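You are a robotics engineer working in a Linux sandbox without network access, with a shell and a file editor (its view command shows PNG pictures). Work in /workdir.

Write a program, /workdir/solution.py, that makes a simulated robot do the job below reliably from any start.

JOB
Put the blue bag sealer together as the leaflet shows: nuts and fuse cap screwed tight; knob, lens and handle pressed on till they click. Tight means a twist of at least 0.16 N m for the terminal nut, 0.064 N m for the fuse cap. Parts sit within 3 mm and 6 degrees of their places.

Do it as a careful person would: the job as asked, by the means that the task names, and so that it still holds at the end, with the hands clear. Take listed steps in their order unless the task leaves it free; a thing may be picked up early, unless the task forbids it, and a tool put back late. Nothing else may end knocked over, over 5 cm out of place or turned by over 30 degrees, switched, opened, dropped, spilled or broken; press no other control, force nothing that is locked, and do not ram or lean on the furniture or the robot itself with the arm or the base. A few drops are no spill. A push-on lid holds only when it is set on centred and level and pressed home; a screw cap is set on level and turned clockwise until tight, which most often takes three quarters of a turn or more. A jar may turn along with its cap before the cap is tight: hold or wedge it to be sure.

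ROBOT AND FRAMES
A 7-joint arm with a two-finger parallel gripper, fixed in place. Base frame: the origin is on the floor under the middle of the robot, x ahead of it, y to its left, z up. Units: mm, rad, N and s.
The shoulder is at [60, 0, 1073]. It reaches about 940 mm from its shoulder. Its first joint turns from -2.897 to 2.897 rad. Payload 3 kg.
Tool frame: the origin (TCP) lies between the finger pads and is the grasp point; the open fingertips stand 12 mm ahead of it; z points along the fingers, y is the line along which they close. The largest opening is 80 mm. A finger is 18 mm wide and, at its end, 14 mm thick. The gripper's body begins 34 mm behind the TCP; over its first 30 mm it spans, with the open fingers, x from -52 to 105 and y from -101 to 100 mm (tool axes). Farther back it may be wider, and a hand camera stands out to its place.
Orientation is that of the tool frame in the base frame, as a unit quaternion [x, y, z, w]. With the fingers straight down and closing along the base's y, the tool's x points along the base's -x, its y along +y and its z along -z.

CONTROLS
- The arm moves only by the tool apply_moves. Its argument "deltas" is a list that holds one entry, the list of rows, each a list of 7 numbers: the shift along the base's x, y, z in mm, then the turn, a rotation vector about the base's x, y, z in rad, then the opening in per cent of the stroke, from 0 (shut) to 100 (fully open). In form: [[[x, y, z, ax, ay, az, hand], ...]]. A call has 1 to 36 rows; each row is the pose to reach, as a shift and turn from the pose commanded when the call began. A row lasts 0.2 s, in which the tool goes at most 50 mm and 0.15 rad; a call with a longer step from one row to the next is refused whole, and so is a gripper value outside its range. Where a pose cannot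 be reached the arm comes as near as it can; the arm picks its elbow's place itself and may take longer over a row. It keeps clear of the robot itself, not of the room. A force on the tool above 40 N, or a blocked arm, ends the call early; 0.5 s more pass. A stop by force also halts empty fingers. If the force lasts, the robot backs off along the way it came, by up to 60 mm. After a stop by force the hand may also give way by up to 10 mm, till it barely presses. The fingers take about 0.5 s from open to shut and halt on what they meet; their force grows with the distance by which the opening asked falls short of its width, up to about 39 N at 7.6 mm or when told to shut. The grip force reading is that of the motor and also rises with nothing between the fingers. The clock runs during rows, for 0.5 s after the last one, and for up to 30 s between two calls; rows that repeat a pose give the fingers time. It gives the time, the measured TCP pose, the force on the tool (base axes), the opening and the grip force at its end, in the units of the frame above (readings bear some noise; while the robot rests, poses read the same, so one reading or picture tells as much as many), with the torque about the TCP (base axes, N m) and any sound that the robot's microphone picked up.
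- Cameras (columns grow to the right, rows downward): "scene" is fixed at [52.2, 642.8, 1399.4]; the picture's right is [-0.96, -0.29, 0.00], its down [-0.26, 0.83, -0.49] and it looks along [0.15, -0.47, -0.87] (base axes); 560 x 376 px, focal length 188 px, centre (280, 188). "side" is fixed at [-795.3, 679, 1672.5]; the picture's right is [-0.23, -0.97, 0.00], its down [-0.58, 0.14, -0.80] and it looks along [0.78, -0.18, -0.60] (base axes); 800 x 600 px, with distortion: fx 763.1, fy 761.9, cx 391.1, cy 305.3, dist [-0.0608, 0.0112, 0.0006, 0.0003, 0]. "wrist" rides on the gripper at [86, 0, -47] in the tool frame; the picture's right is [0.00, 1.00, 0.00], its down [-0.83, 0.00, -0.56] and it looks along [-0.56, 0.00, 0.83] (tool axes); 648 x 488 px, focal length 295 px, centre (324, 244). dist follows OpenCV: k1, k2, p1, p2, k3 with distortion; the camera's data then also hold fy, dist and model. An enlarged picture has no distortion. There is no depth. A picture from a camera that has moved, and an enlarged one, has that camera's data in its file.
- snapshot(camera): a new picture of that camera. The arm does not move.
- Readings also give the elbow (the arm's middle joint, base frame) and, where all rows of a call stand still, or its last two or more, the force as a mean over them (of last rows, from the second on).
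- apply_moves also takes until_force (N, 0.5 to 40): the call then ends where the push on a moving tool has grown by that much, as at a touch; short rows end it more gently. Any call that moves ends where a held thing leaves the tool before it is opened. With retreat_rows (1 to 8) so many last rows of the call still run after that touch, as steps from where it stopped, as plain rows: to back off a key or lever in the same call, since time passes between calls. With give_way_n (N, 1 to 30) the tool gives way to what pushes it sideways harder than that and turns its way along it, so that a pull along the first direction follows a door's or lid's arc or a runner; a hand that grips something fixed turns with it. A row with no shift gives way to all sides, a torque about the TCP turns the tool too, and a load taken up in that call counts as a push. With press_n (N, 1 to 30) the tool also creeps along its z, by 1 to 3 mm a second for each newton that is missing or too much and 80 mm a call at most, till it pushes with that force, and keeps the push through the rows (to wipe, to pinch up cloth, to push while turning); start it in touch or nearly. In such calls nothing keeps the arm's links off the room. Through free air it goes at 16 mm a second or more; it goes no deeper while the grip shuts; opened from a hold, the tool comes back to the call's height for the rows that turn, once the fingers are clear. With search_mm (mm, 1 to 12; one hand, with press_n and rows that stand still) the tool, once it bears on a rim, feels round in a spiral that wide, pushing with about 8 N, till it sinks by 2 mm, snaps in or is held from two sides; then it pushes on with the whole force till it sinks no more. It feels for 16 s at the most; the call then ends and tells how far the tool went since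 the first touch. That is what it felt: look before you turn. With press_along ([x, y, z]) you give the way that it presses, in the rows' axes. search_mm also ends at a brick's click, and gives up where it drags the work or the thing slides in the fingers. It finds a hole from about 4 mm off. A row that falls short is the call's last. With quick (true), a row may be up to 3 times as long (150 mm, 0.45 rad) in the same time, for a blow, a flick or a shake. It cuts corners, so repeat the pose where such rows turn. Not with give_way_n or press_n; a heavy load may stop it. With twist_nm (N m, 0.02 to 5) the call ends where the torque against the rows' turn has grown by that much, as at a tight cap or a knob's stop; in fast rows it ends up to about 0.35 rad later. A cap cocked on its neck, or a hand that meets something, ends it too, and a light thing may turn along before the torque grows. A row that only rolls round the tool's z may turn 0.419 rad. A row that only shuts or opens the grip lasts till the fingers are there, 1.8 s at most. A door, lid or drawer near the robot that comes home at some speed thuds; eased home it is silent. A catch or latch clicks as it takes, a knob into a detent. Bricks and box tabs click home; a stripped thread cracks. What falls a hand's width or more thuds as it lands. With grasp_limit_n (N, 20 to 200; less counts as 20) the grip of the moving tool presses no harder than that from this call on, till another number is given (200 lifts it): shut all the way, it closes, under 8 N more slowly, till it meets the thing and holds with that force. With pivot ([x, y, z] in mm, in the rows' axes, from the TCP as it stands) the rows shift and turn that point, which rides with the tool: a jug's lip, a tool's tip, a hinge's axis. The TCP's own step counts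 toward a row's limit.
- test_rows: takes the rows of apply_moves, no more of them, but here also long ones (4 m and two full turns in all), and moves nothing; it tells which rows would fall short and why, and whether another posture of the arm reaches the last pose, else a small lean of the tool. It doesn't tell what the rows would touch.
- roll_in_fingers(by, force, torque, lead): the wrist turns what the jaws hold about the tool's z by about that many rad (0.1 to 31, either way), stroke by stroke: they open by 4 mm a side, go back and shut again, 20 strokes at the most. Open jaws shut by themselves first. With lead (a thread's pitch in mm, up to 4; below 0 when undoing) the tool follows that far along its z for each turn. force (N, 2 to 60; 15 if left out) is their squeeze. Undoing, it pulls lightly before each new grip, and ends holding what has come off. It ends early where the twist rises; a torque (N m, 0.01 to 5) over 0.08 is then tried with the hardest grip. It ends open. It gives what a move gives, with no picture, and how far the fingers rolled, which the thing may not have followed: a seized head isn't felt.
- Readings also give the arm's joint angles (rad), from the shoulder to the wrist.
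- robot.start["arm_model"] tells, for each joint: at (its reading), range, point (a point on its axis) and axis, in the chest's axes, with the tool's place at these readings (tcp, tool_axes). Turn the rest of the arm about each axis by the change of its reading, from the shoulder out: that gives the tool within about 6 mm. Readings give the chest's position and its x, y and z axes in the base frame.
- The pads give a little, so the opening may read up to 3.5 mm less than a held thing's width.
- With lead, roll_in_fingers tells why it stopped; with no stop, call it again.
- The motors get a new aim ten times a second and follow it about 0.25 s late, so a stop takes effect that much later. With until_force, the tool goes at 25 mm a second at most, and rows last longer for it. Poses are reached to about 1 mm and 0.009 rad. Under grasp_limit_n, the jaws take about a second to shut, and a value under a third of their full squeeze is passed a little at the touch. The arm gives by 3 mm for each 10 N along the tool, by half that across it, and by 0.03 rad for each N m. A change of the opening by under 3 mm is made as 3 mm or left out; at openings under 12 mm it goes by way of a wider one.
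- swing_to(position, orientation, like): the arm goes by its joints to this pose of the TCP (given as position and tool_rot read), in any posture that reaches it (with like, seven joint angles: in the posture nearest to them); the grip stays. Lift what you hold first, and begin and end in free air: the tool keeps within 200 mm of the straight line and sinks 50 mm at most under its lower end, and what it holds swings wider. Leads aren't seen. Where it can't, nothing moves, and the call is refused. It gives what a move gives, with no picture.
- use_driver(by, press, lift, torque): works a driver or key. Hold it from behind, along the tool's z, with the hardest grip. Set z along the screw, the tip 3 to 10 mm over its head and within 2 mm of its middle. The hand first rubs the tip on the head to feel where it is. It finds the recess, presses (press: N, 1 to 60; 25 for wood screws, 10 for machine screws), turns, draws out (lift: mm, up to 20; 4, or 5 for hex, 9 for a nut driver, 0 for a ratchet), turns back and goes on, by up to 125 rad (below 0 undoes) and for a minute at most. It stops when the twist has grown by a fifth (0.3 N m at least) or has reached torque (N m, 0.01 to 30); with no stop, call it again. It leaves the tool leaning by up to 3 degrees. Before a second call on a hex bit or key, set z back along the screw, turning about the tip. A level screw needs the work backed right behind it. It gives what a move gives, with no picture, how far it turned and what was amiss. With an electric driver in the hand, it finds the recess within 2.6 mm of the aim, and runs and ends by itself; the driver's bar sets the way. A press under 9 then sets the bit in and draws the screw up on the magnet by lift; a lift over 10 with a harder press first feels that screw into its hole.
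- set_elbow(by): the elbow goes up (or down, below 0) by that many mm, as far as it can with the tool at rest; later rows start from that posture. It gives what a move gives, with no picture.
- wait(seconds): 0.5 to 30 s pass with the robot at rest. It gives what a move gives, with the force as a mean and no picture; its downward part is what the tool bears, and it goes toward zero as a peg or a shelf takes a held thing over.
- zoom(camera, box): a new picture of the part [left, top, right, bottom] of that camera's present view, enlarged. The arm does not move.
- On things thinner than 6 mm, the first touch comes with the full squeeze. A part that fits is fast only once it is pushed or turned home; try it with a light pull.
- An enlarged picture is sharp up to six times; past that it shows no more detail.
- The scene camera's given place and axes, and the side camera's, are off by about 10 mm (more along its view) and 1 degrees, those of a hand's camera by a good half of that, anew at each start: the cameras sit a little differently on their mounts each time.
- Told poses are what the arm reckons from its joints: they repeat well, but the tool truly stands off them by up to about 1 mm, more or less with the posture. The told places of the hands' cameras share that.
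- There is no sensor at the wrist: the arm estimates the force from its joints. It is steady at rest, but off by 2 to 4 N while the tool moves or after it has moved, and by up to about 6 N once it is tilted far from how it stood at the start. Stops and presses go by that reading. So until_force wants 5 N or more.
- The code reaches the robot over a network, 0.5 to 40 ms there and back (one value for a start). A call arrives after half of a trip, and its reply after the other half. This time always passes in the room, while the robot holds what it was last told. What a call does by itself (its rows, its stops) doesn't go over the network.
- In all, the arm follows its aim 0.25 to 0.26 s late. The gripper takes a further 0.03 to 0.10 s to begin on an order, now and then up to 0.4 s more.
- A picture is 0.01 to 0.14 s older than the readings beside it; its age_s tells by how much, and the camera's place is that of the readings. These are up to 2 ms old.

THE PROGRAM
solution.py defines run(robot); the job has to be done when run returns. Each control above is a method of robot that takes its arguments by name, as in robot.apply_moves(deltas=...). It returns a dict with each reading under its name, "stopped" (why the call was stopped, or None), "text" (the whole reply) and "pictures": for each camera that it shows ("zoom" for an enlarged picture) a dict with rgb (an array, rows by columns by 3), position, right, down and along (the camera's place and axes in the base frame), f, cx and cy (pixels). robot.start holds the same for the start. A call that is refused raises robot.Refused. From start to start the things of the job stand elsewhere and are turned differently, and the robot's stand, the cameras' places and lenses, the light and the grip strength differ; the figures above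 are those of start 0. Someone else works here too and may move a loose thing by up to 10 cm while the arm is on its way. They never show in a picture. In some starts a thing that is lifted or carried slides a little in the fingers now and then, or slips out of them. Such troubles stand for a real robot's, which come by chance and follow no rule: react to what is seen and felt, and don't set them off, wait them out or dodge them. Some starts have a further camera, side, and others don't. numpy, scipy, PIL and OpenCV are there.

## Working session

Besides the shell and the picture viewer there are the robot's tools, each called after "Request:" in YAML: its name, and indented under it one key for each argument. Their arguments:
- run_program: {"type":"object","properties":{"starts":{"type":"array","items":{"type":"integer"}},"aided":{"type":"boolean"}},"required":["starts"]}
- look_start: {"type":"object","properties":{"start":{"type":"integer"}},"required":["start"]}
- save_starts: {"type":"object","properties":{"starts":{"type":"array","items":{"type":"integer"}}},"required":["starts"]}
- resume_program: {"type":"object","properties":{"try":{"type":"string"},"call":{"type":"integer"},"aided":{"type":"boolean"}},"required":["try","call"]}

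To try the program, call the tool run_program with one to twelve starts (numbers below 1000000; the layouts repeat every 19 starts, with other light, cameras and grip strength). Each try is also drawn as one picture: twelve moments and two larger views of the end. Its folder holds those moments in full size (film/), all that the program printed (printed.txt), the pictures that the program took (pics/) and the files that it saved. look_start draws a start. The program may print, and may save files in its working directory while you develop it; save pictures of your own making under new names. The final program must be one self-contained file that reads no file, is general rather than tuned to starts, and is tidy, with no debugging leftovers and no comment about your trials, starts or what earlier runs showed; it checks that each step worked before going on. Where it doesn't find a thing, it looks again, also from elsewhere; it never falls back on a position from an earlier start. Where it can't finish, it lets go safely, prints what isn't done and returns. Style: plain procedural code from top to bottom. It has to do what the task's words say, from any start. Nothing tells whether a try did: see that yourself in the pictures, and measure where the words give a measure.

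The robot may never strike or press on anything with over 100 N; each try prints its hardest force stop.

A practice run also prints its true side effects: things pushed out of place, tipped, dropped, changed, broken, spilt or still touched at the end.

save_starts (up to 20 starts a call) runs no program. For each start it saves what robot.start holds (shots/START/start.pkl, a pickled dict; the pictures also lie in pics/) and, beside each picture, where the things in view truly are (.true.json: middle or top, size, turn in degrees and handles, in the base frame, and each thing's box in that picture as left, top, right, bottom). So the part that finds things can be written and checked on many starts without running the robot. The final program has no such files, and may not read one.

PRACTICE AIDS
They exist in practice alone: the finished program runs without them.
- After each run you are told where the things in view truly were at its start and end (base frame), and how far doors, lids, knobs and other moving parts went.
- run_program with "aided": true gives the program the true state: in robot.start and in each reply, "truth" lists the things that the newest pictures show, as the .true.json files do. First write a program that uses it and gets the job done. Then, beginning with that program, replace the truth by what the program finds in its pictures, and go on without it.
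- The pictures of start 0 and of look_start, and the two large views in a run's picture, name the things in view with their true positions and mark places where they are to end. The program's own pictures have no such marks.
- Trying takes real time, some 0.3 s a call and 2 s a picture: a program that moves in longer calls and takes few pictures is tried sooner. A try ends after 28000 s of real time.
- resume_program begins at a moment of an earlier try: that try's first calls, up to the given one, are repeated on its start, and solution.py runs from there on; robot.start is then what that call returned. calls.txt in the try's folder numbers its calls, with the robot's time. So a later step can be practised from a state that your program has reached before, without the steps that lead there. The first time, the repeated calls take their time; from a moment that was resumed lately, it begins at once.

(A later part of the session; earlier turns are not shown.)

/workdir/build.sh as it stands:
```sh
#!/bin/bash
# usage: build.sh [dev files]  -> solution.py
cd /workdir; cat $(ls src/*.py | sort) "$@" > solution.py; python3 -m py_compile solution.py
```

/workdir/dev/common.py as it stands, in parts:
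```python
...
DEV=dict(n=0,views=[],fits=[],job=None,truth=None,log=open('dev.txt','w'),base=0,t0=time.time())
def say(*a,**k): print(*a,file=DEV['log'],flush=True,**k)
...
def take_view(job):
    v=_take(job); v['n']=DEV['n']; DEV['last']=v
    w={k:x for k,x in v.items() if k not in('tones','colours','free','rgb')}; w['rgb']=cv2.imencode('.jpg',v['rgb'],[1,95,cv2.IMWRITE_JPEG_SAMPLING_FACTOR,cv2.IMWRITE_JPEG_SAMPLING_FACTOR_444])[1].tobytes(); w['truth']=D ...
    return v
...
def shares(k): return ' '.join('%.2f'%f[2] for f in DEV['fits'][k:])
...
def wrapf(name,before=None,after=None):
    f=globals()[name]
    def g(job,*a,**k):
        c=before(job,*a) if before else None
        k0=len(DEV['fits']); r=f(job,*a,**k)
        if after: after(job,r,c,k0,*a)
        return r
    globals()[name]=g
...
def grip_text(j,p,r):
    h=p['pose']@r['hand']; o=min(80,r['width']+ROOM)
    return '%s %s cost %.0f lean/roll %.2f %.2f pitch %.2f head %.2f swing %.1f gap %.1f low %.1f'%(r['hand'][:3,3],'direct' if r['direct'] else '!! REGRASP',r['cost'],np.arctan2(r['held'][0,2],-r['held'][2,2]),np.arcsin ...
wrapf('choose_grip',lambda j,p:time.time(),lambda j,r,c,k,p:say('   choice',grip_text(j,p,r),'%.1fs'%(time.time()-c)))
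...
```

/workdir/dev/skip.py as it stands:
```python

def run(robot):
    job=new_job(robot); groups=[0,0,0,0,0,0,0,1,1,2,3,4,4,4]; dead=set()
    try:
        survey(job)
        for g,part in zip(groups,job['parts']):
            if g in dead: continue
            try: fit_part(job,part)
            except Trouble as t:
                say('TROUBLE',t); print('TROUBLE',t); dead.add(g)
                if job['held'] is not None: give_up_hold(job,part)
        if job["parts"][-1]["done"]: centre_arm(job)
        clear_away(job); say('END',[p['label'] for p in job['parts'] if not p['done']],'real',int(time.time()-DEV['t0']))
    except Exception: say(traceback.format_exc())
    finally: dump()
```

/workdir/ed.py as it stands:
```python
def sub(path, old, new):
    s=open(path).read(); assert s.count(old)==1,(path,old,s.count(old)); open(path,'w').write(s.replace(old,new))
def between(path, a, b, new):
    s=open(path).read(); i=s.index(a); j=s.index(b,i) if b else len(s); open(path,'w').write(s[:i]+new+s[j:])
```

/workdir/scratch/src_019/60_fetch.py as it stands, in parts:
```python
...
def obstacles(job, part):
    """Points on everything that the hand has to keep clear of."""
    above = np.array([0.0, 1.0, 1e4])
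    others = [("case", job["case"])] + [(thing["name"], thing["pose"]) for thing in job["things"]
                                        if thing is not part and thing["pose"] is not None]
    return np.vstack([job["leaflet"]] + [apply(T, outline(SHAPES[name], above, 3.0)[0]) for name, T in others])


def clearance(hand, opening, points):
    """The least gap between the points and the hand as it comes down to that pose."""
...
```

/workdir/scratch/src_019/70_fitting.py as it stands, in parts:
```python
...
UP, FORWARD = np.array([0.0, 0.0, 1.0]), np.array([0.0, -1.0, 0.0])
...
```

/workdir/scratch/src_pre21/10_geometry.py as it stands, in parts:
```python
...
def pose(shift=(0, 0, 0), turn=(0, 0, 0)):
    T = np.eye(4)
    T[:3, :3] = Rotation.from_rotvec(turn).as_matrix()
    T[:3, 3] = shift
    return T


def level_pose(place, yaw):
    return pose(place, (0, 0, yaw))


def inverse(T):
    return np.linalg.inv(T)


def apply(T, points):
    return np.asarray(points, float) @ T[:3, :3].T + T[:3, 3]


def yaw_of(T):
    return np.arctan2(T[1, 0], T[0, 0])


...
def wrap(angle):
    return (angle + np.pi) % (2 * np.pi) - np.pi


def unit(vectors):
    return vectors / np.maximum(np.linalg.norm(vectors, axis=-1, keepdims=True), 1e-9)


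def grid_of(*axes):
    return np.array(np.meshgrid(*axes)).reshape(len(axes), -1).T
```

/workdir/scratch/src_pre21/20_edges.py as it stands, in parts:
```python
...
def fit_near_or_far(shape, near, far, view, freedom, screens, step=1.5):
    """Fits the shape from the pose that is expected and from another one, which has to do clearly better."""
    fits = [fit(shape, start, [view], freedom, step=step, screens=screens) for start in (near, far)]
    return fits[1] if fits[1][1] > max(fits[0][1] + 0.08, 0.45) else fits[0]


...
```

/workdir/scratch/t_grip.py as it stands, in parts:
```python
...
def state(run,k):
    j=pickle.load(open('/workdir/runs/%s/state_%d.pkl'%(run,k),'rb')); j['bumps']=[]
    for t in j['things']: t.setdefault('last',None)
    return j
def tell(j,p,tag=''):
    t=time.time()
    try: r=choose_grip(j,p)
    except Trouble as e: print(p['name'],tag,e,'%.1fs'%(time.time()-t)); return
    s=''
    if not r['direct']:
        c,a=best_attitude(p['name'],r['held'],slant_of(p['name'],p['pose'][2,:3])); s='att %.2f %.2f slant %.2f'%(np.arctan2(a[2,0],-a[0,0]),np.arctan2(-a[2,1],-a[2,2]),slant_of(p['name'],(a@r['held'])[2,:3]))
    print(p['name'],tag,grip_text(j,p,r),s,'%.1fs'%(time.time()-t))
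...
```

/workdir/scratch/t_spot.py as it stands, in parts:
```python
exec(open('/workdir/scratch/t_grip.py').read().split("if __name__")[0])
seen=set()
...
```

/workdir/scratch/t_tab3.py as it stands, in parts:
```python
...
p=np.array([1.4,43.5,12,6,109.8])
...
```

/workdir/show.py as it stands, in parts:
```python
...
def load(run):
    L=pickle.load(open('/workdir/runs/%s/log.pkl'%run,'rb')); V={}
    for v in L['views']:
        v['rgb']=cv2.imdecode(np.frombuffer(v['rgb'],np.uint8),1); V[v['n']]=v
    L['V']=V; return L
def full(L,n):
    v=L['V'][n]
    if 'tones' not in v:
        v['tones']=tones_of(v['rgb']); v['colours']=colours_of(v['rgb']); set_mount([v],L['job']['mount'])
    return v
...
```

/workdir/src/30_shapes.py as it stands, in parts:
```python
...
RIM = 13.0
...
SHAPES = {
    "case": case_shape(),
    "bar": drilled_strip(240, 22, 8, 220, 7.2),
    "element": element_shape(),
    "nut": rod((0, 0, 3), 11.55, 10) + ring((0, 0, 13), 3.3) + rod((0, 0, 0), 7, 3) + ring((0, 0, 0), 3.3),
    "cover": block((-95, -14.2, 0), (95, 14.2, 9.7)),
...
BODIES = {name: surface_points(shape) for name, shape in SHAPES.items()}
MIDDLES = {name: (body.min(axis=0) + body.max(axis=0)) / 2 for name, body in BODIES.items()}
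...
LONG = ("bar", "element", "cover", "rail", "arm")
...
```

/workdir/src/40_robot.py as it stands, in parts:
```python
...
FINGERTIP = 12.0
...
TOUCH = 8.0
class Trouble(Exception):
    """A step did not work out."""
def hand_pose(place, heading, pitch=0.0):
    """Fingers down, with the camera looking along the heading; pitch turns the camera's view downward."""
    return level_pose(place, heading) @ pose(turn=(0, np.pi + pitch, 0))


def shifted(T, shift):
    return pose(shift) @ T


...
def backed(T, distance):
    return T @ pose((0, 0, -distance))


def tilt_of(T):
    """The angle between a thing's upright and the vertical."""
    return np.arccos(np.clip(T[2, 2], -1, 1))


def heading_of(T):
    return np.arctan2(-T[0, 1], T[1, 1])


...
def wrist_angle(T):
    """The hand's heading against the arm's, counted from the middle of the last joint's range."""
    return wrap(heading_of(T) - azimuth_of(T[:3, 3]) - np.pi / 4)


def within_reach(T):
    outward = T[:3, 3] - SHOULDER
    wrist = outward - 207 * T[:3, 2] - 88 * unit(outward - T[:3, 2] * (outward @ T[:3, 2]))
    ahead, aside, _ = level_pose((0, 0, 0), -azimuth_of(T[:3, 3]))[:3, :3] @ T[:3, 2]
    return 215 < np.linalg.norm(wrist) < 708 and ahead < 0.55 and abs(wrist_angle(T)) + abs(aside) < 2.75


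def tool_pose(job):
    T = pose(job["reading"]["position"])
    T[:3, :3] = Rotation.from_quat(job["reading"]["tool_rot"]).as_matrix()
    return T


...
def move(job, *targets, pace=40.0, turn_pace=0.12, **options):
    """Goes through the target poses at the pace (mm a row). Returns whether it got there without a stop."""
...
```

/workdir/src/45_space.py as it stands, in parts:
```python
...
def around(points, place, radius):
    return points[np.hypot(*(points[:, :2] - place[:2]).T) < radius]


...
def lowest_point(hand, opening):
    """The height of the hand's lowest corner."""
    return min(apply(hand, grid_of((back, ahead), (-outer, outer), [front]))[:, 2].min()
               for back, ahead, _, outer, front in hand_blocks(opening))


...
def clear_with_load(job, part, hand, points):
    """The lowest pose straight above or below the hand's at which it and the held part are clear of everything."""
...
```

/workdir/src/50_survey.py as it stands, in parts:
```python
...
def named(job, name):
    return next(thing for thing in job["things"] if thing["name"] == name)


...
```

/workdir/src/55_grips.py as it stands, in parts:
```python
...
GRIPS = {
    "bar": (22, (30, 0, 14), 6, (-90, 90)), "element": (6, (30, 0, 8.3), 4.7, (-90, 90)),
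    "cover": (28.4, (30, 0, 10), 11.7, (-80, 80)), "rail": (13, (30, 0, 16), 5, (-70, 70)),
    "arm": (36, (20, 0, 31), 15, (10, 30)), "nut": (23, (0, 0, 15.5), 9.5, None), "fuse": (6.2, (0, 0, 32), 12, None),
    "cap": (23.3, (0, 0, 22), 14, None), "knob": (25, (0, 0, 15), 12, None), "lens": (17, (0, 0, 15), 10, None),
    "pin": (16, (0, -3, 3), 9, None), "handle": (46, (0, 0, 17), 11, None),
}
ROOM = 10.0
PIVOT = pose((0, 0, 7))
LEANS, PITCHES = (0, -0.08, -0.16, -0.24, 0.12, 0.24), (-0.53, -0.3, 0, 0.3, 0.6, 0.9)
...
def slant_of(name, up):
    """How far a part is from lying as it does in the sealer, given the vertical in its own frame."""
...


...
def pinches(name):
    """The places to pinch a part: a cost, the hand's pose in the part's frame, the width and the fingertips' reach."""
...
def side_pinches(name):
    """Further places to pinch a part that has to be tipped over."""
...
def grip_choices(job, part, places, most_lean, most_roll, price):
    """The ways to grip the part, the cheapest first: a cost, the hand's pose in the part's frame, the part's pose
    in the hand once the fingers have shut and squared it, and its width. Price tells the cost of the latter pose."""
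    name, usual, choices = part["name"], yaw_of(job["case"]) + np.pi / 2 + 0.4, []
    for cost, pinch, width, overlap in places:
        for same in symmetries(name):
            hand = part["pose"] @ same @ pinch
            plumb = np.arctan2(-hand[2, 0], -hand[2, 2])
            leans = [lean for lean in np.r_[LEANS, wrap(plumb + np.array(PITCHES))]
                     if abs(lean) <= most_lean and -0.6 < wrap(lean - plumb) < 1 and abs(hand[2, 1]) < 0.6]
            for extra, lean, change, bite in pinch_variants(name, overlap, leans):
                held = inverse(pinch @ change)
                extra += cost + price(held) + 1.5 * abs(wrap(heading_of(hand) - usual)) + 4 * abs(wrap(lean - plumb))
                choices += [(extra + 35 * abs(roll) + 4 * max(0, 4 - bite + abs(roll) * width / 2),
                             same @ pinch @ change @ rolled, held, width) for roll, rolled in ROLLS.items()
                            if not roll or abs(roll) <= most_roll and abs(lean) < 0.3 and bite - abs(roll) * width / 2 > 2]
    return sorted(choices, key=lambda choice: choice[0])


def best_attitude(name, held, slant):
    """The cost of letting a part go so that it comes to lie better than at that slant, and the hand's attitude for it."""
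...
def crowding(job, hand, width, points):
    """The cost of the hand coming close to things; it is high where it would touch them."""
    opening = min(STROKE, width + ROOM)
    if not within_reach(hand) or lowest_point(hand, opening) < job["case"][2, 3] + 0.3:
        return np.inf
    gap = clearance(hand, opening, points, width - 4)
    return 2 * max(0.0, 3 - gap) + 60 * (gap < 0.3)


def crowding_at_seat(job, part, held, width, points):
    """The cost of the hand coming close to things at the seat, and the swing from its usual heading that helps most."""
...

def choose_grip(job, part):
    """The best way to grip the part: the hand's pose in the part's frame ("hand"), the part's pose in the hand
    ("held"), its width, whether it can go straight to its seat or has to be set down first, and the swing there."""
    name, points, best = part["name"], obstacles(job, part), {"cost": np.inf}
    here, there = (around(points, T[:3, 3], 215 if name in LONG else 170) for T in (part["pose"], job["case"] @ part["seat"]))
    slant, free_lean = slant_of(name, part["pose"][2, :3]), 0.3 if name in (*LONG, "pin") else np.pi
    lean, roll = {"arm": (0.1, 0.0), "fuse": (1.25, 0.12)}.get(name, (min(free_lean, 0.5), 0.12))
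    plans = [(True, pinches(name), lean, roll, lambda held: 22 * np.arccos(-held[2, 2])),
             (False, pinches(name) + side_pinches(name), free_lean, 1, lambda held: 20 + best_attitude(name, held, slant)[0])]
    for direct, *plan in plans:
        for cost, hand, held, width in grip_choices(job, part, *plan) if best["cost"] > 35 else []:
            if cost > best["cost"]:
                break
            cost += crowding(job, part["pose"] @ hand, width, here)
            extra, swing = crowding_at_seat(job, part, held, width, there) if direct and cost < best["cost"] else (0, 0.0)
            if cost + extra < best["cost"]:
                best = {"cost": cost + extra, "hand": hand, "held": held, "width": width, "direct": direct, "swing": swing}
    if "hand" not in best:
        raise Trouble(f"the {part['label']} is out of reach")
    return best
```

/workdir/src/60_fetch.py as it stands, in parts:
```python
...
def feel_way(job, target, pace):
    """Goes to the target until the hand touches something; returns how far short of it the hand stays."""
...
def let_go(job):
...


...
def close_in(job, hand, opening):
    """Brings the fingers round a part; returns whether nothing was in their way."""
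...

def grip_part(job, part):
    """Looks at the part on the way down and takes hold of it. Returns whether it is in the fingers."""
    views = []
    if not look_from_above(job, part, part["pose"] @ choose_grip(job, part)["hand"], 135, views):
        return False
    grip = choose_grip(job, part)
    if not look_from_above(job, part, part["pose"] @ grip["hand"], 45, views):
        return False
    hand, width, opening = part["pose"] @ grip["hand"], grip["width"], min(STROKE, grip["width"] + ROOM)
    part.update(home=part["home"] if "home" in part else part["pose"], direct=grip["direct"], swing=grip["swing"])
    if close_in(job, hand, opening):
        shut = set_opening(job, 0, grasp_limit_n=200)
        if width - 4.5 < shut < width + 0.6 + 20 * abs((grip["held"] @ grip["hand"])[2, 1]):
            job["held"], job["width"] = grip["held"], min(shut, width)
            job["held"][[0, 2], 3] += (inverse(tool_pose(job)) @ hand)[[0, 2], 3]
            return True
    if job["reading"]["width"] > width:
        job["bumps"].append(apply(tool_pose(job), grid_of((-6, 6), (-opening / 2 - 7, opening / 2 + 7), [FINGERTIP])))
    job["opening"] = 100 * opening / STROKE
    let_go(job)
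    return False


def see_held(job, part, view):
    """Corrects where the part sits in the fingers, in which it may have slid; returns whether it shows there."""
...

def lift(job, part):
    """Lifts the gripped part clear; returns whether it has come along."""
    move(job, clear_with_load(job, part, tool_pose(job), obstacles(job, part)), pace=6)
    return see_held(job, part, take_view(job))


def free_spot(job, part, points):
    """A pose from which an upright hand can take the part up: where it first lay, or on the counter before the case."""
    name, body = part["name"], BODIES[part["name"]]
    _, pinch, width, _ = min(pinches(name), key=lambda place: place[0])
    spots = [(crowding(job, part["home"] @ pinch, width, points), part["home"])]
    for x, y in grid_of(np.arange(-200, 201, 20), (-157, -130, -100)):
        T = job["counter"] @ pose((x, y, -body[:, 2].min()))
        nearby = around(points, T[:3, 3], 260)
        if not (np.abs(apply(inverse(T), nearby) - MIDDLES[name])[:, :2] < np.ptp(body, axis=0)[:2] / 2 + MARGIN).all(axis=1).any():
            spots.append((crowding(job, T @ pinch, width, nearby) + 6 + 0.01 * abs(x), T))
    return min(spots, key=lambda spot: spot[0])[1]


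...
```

View /tmp/m.png

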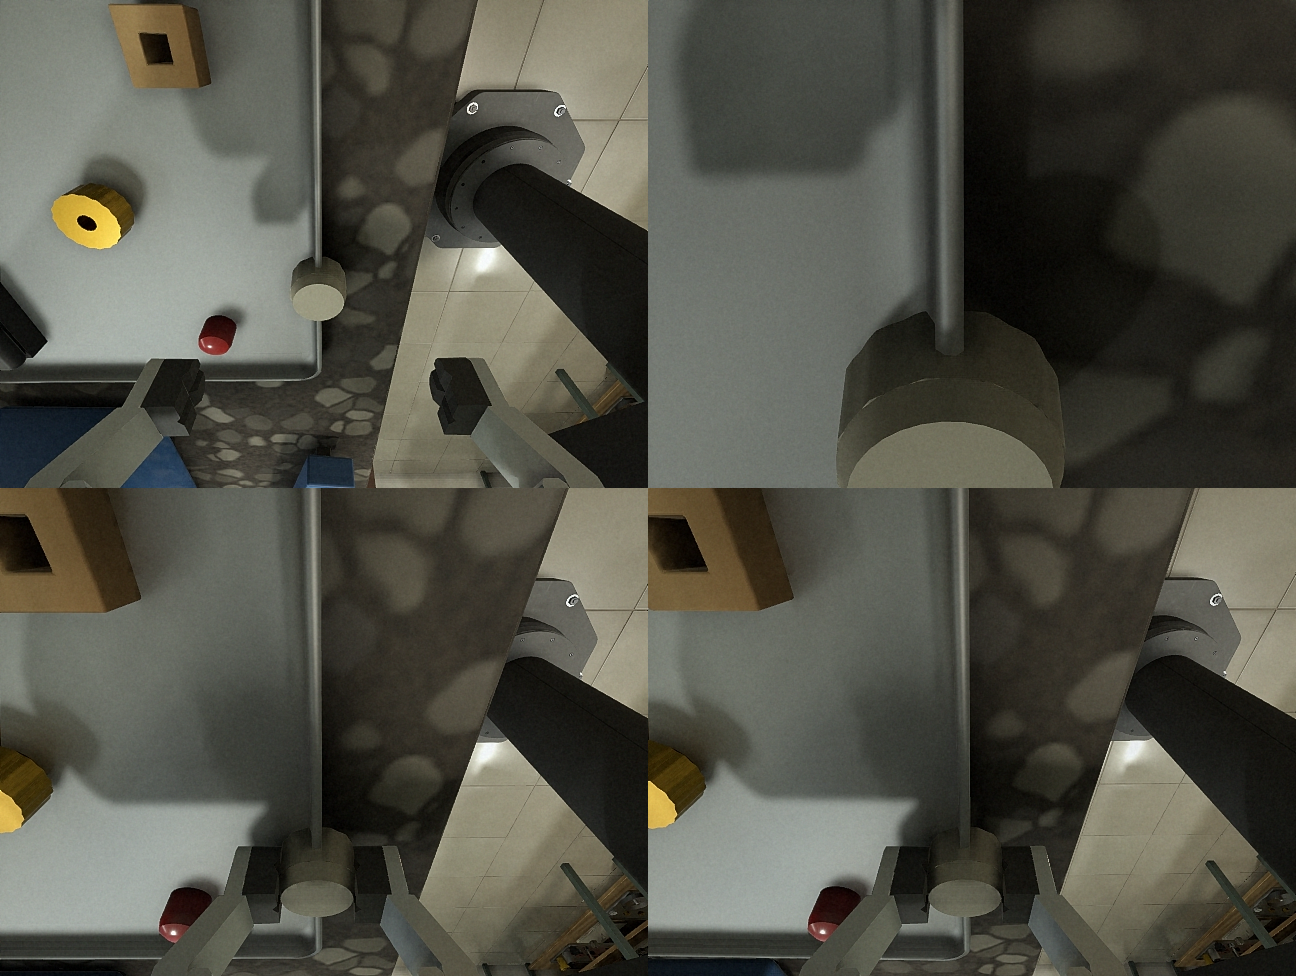

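```bash
cd /workdir; cat > /tmp/e3.py <<'E'
from ed import *
G='src/55_grips.py'; F='src/70_fitting.py'; H='src/60_fetch.py'
sub(G,'''    """The ways to grip the part, the cheapest first: a cost, the hand's pose in the part's frame, the part's pose
    in the hand once the fingers have shut and squared it, and its width. Price tells the cost of the latter pose."""''',
'''    """The ways to grip the part, the cheapest first: a cost, the hand's pose in the part's frame, the part's pose in the
    hand once the fingers have shut and squared it, its width and the hand's roll. Price tells the cost of the latter pose."""''')
sub(G,'@ rolled, held, width) for roll','@ rolled, held, width, roll) for roll')
between(G,'def choose_grip',None,'''def choose_grip(job, part):
    """The best way to grip the part: the hand's pose in the part's frame ("hand"), the part's pose in the hand ("held"),
    its width, the most that the fingers may read on it ("widest"), whether the hand stays clear of other things,
    whether the part can go straight to its seat or has to be set down first, and the swing at the seat."""
    name, points, best = part["name"], obstacles(job, part), {"cost": np.inf}
    here, there = (around(points, T[:3, 3], 215 if name in LONG else 170) for T in (part["pose"], job["case"] @ part["seat"]))
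    slant, free_lean = slant_of(name, part["pose"][2, :3]), 0.3 if name in (*LONG, "pin") else np.pi
    limits = {"arm": (0.1, 0.0), "fuse": (1.25, 0.12)}.get(name, (min(free_lean, 0.5), 0.12))
    plans = [(True, pinches(name), *limits, lambda held: 22 * np.arccos(-held[2, 2])),
             (False, pinches(name) + side_pinches(name), free_lean, 1, lambda held: 20 + best_attitude(name, held, slant)[0])]
    for direct, *plan in plans:
        for cost, hand, held, width, roll in grip_choices(job, part, *plan) if best["cost"] > 35 else []:
            if cost > best["cost"]:
                break
            crowd = crowding(job, part["pose"] @ hand, width, here)
            extra, swing = crowding_at_seat(job, part, held, width, there) if direct and cost + crowd < best["cost"] else (0, 0.0)
            if cost + crowd + extra < best["cost"]:
                best = {"cost": cost + crowd + extra, "hand": hand, "held": held, "width": width, "clear": crowd < CLASH,
                        "widest": width + 0.6 + 0.5 * width * abs(roll), "direct": direct, "swing": swing}
    if "hand" not in best:
        raise Trouble(f"the {part['label']} is out of reach")
    return best


def choose_shove(job, part):
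    """The best way to push a part with the shut fingers to where they can get round it:
    the hand's pose to begin with and the part's shift. None if there is no such way."""
    name, middle = part["name"], apply(part["pose"], MIDDLES[part["name"]])
    body, points = apply(part["pose"], BODIES[name]), around(obstacles(job, part), middle, 220)
    floor, choices = body[:, 2].min(), []
    for heading in yaw_of(job["case"]) + np.arange(0, 6.2, np.pi / 24):
        frame = level_pose((*middle[:2], floor), heading)
        own, (x, y, z) = apply(inverse(frame), body), apply(inverse(frame), points).T
        in_the_way = (x > 0) & (np.abs(y) < own[:, 1].max() - 1.5) & (z > 2) & (z < own[:, 2].max())
        shift = frame[:3, 0] * min(45.0, x[in_the_way].min(initial=99.0) - own[:, 0].max() - 15)
        if shift @ frame[:3, 0] < 15 or apply(inverse(job["counter"]), middle + shift)[1] < -175:
            continue
        after = min(crowding(job, hand_pose(middle + shift + FINGERTIP * UP, turn), GRIPS[name][0], points)
                    for turn in heading + np.arange(0, 6.2, np.pi / 4))
        for aside, turn, pitch in grid_of((0, -7, 7), (0, np.pi), (0, -0.15, 0.15)) if after < CLASH else []:
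            hand = frame @ hand_pose((own[:, 0].min() - 13, aside, FINGERTIP + 3), turn, pitch)
            gap = min(clearance(shifted(hand, share * shift), 0, points) for share in (0, 0.5, 1))
            if gap > 0.5 and within_reach(hand):
                choices.append((after - 2 * min(gap, 3) + 0.2 * abs(aside) + 5 * abs(pitch) + abs(wrist_angle(hand)), hand, shift))
    return min(choices, key=lambda choice: choice[0])[1:] if choices else None
''')
sub(G,'+ 60 * (gap < 0.3)','+ CLASH * (gap < 0.3)')
sub(G,'ROOM = 10.0\n','ROOM, CLASH = 10.0, 60.0\n')
sub(H,'''def grip_part(job, part):''','''def shove(job, part):
    """Pushes a part out of a tight place, if there is a way; returns whether there is."""
    way = choose_shove(job, part)
    if way is None:
        return False
    hand, shift = way
    if close_in(job, hand, 0):
        move(job, shifted(hand, shift * (1 + 4 / np.linalg.norm(shift))), pace=3, until_force=TOUCH)
        part["pose"] = shifted(part["pose"], (tool_pose(job) - hand)[:3, 3] * (1, 1, 0) - 4 * unit(shift))
        move(job, shifted(tool_pose(job), -3 * unit(shift)))
    move(job, backed(tool_pose(job), 40), pace=10)
    return True


def grip_part(job, part):''')
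sub(H,'''    hand, width, opening = part["pose"] @ grip["hand"]''','''    if not grip["clear"] and part["name"] not in LONG and shove(job, part):
        return False
    hand, width, opening = part["pose"] @ grip["hand"]''')
sub(H,'''shut < width + 0.6 + 20 * abs((grip["held"] @ grip["hand"])[2, 1]):''','''shut < grip["widest"]:''')
between(H,'def lift(','def free_spot','''def tray_tipped(job, view, place, rise):
    """Whether the knob tray has come up with a part that was lifted by that much from a place at its rim."""
    tray = named(job, "tray")["pose"]
    if tray is None:
        return False
    local = apply(inverse(tray), place)[:2] / BODIES["tray"].max(axis=0)[:2]
    side = np.abs(local).argmax()
    outward = np.sign(local[side]) * np.eye(3)[side]
    tipped = tray @ pose(-110 * outward, np.cross(outward, UP) * rise / 220) @ pose(110 * outward)
    return abs(abs(local[side]) - 1) < 0.15 and tilt_of(
        fit_near_or_far(SHAPES["tray"], tray, tipped, view, (2, 2, 1, 0.005, 0.005, 0.02), [])[0]) > rise / 440


def lift(job, part):
    """Lifts the gripped part clear; returns whether it has come along, and nothing else with it."""
    start = tool_pose(job)
    move(job, clear_with_load(job, part, start, obstacles(job, part)), pace=6)
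    view = take_view(job)
    if tray_tipped(job, view, start[:3, 3], max(15.0, (view["tool"] - start)[2, 3])):
        feel_way(job, start, 3)
        let_go(job)
        raise Trouble(f"the {part['label']} is stuck to the tray")
    return see_held(job, part, view)


''')
sub(H,'np.arange(-200, 201, 20), (-157','np.arange(-300, 301, 20), (-157')
for f in ('dev/common.py','scratch/t_grip.py'):
    sub(f,"np.arcsin((r['held']@r['hand'])[2,1])","(r['widest']-r['width']-.6)*2/r['width']")
E
./py /tmp/e3.py; cat >> dev/common.py <<'E'
wrapf('shove',lambda j,p:p['pose'].copy(),lambda j,r,c,k,p:say('  !! SHOVE',r,apply(inverse(j['case']),c[:3,3]),apply(inverse(j['case']),p['pose'][:3,3])))
wrapf('tray_tipped',None,lambda j,r,c,k,v,*a:len(DEV['fits'])>k and say('   tray#%d'%v['n'],'!! TIPPED' if r else 'stays',shares(k)))
E
cat > scratch/t_shove.py <<'E'
exec(open('/workdir/scratch/t_grip.py').read().split("if __name__")[0])
j=state('024_start55',10); p=j['parts'][10]; C=inverse(j['case'])
t=time.time(); h,s=choose_shove(j,p); print(time.time()-t,apply(C,h[:3,3]),C[:3,:3]@s,wrap(heading_of(h)-yaw_of(j['case'])),h[2,:3],lowest_point(h,0)-j['case'][2,3])
p['pose']=shifted(p['pose'],s); tell(j,p)
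E
./py scratch/t_shove.py; cat > scratch/t_tip.py <<'E'
import sys,re; sys.argv=['']
exec(open('/workdir/show.py').read().split("if __name__")[0])
np.set_printoptions(suppress=True,precision=1,linewidth=200)
_f=fit; S=[]
def fit(*a,**k):
    r=_f(*a,**k); S.append(round(r[1],2)); return r
for d in sorted(glob.glob('/workdir/runs/02[34]_*')):
    run=d.split('/')[-1]; L=load(run); txt=open(d+'/dev.txt').read()
    for m in re.finditer(r'== state (\d+)[^#]*## ([^\n]*)\n(?:(?!== state).)*?grip True[^\n]*at \[([^\n]*?) heading[^\n]*\n\s+held#(\d+)',txt,re.S):
        k=int(m[1]); j=pickle.load(open(d+'/state_%d.pkl'%k,'rb')); v=full(L,int(m[4])); place=apply(j['case'],np.array(m[3].split(),float)); S.clear()
        r=tray_tipped(j,v,place,max(15,v['tool'][2,3]-place[2]))
        if S: print(run,m[2],m[4],r,S,'%.0f'%(v['tool'][2,3]-place[2]))
E
./py scratch/t_tip.py
```

```text
023_start10 terminal nut at the free end 159 False [0.73, 0.0] 22
023_start14 lamp lens 372 False [0.75, 0.13] 19
023_start40 fuse cap 347 False [0.62, 0.21] 25
023_start41 lamp lens 839 False [0.94, 0.49] 23
023_start44 terminal nut at the free end 135 False [0.6, 0.18] 23
023_start46 terminal nut at the free end 152 False [0.77, 0.23] 23
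023_start46 lamp lens 402 False [0.9, 0.34] 23
023_start47 fuse cap 313 False [0.88, 0.1] 19
023_start47 lamp lens 395 False [0.81, 0.33] 24
023_start5 lamp lens 393 False [0.96, 0.39] 19
023_start53 fuse cap 284 False [0.85, 0.43] 19
023_start7 lamp lens 381 False [0.83, 0.15] 24
024_start40 fuse cap 325 False [0.68, 0.22] 23
024_start41 lamp lens 357 False [0.94, 0.39] 24
024_start44 terminal nut at the free end 162 False [0.6, 0.14] 23
024_start55 terminal nut by the hinge 79 False [0.85, 0.22] 22
024_start55 fuse cap 288 False [0.69, 0.28] 20
024_start55 lamp lens 365 False [0.34, 0.26] 20
024_start56 lamp lens 379 False [0.94, 0.15] 20
024_start58 lamp lens 387 False [0.95, 0.23] 24Traceback (most recent call last):
  File "/workdir/scratch/t_shove.py", line 3, in <module>
    t=time.time(); h,s=choose_shove(j,p); print(time.time()-t,apply(C,h[:3,3]),C[:3,:3]@s,wrap(heading_of(h)-yaw_of(j['case'])),h[2,:3],lowest_point(h,0)-j['case'][2,3])
                   ^^^
TypeError: cannot unpack non-iterable NoneType object
```

```bash
cd /workdir; cat > /tmp/e4.py <<'E'
from ed import *
G='src/55_grips.py'; H='src/60_fetch.py'
sub(G,'''        after = min(crowding(job, hand_pose(middle + shift + FINGERTIP * UP, turn), GRIPS[name][0], points)
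                    for turn in heading + np.arange(0, 6.2, np.pi / 4))
''','''        after = min(crowding(job, hand_pose(middle + shift + FINGERTIP * UP, turn) @ pose((aside, 0, 0)), GRIPS[name][0], points)
                    for turn, aside in grid_of(heading + np.arange(0, 6.2, np.pi / 4), (-3, 3)))
''')
between(H,'def tray_tipped','def free_spot','''def tray_share(job, view):
    """How much of the knob tray's outline shows in its place."""
    return fit(SHAPES["tray"], named(job, "tray")["pose"], [view], (2, 2, 0.3, 0.001, 0.001, 0.01))[1]


def lift(job, part):
    """Lifts the gripped part clear; returns whether it has come along.
    Where it lay at the knob tray's rim, it is set back at once if the tray comes up with it."""
    start, tray = tool_pose(job), named(job, "tray")["pose"]
    rim = BODIES["tray"][BODIES["tray"][:, 2] > RIM - 1]
    at_rim = tray is not None and len(around(apply(tray, rim), start[:3, 3], job["width"] / 2 + 6))
    before = tray_share(job, take_view(job)) if at_rim else 0.0
    move(job, clear_with_load(job, part, start, obstacles(job, part)), pace=6)
    view = take_view(job)
    if before > 0.5 and tray_share(job, view) < 0.6 * before:
        feel_way(job, start, 3)
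        let_go(job)
        raise Trouble(f"the {part['label']} is stuck to the tray")
    return see_held(job, part, view)


''')
between('dev/common.py',"wrapf('tray_tipped'",None,"wrapf('tray_share',None,lambda j,r,c,k,v:say('   tray#%d %.2f'%(v['n'],r)))\n")
E
./py /tmp/e4.py; ./py scratch/t_shove.py
```

```text
Traceback (most recent call last):
  File "/workdir/scratch/t_shove.py", line 3, in <module>
    t=time.time(); h,s=choose_shove(j,p); print(time.time()-t,apply(C,h[:3,3]),C[:3,:3]@s,wrap(heading_of(h)-yaw_of(j['case'])),h[2,:3],lowest_point(h,0)-j['case'][2,3])
                   ^^^
TypeError: cannot unpack non-iterable NoneType object
```

```bash
cd /workdir; cat > scratch/t_shove2.py <<'E'
exec(open('/workdir/scratch/t_grip.py').read().split("if __name__")[0])
job=j=state('024_start55',10); part=p=j['parts'][10]; C=inverse(j['case'])
name, middle = part["name"], apply(part["pose"], MIDDLES[part["name"]])
body, points = apply(part["pose"], BODIES[name]), around(obstacles(job, part), middle, 220)
floor=body[:,2].min()
for dh in (-.26,-.13,0,.13,.26):
    heading=yaw_of(job['case'])-np.pi/2+dh
    frame = level_pose((*middle[:2], floor), heading)
    own, (x, y, z) = apply(inverse(frame), body), apply(inverse(frame), points).T
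    in_the_way = (x > 0) & (np.abs(y) < own[:, 1].max() - 1.5) & (z > 2) & (z < own[:, 2].max())
    shift = frame[:3, 0] * min(45.0, x[in_the_way].min(initial=99.0) - own[:, 0].max() - 15)
    after = min(crowding(job, hand_pose(middle + shift + FINGERTIP * UP, turn) @ pose((aside, 0, 0)), GRIPS[name][0], points) for turn, aside in grid_of(heading + np.arange(0, 6.2, np.pi / 4), (-3, 3)))
    print(dh,shift@frame[:3,0],after)
    for aside, turn, pitch in grid_of((7,10), (np.pi,), (0, -0.15, -.3)):
        hand = frame @ hand_pose((own[:, 0].min() - 13, aside, FINGERTIP + 3), turn, pitch)
        print('   ',aside,pitch,np.array([clearance(shifted(hand, share * shift), 0, points) for share in (0, 0.5, 1)]),within_reach(hand))
E
./py scratch/t_shove2.py
```

```text
-0.26 -14.011763839889104 inf
    7.0 0.0 [ -2.9  -7.  -10.3] False
    7.0 -0.15 [ 1.9 -1.3 -5.4] True
    7.0 -0.3 [5.3 2.5 0.4] True
    10.0 0.0 [ -2.9  -5.5 -10.3] False
    10.0 -0.15 [ 2.5 -1.3 -4. ] False
    10.0 -0.3 [5.5 3.1 1. ] True
-0.13 -6.02137544328798 inf
    7.0 0.0 [ 1.  -0.9 -3. ] False
    7.0 -0.15 [3.7 3.8 4.6] False
    7.0 -0.3 [3.8 4.  4.8] True
    10.0 0.0 [ 1.  -0.9 -3. ] False
    10.0 -0.15 [6.4 5.1 4.6] False
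    10.0 -0.3 [5.2 5.1 5. ] True
0 45.00000000000001 2.0530737631081593
    7.0 0.0 [2.1 1.8 1.5] False
    7.0 -0.15 [2.1 1.8 1.5] False
    7.0 -0.3 [2.1 1.8 1.5] True
    10.0 0.0 [3.  4.8 4.5] False
    10.0 -0.15 [5.1 4.8 4.5] False
    10.0 -0.3 [5.1 4.8 4.5] True
0.13 45.00000000000001 0.0
    7.0 0.0 [-0.1  1.   3.4] False
    7.0 -0.15 [-0.1  1.   3.4] False
    7.0 -0.3 [-0.1  0.6  3.1] True
    10.0 0.0 [1.  3.6 6.1] False
    10.0 -0.15 [2.9 3.6 6.1] False
    10.0 -0.3 [2.9 3.3 5.4] True
0.26 44.99999999999999 0.0
    7.0 0.0 [-2.9  0.5  4.9] False
    7.0 -0.15 [-2.   0.1  4.7] False
    7.0 -0.3 [-2.  -0.2  4.2] True
    10.0 0.0 [-2.9  2.8  7.2] False
    10.0 -0.15 [0.6 2.5 7.2] False
    10.0 -0.3 [0.6 2.1 5.2] True
```

```bash
cd /workdir; ./py - <<'E'
from ed import *
sub('src/55_grips.py','grid_of((0, -7, 7), (0, np.pi), (0, -0.15, 0.15))','grid_of((0, -8, 8), (0, np.pi), (0, -0.15, 0.15, -0.3, 0.3))')
E
./py scratch/t_shove.py; ./build.sh dev/common.py dev/skip.py
```

```text
0.3729977607727051 [423.   54.8  14.4] [  0. -45.   0.] 1.5707963267948966 [-0.3  0.  -1. ] 0.8996929796425093
lens  [ 3. -0. 15.] direct cost 6 lean/roll -0.00 0.00 pitch -0.00 head -3.14 swing 0.0 gap 2.0 low 3.0  0.6s
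```

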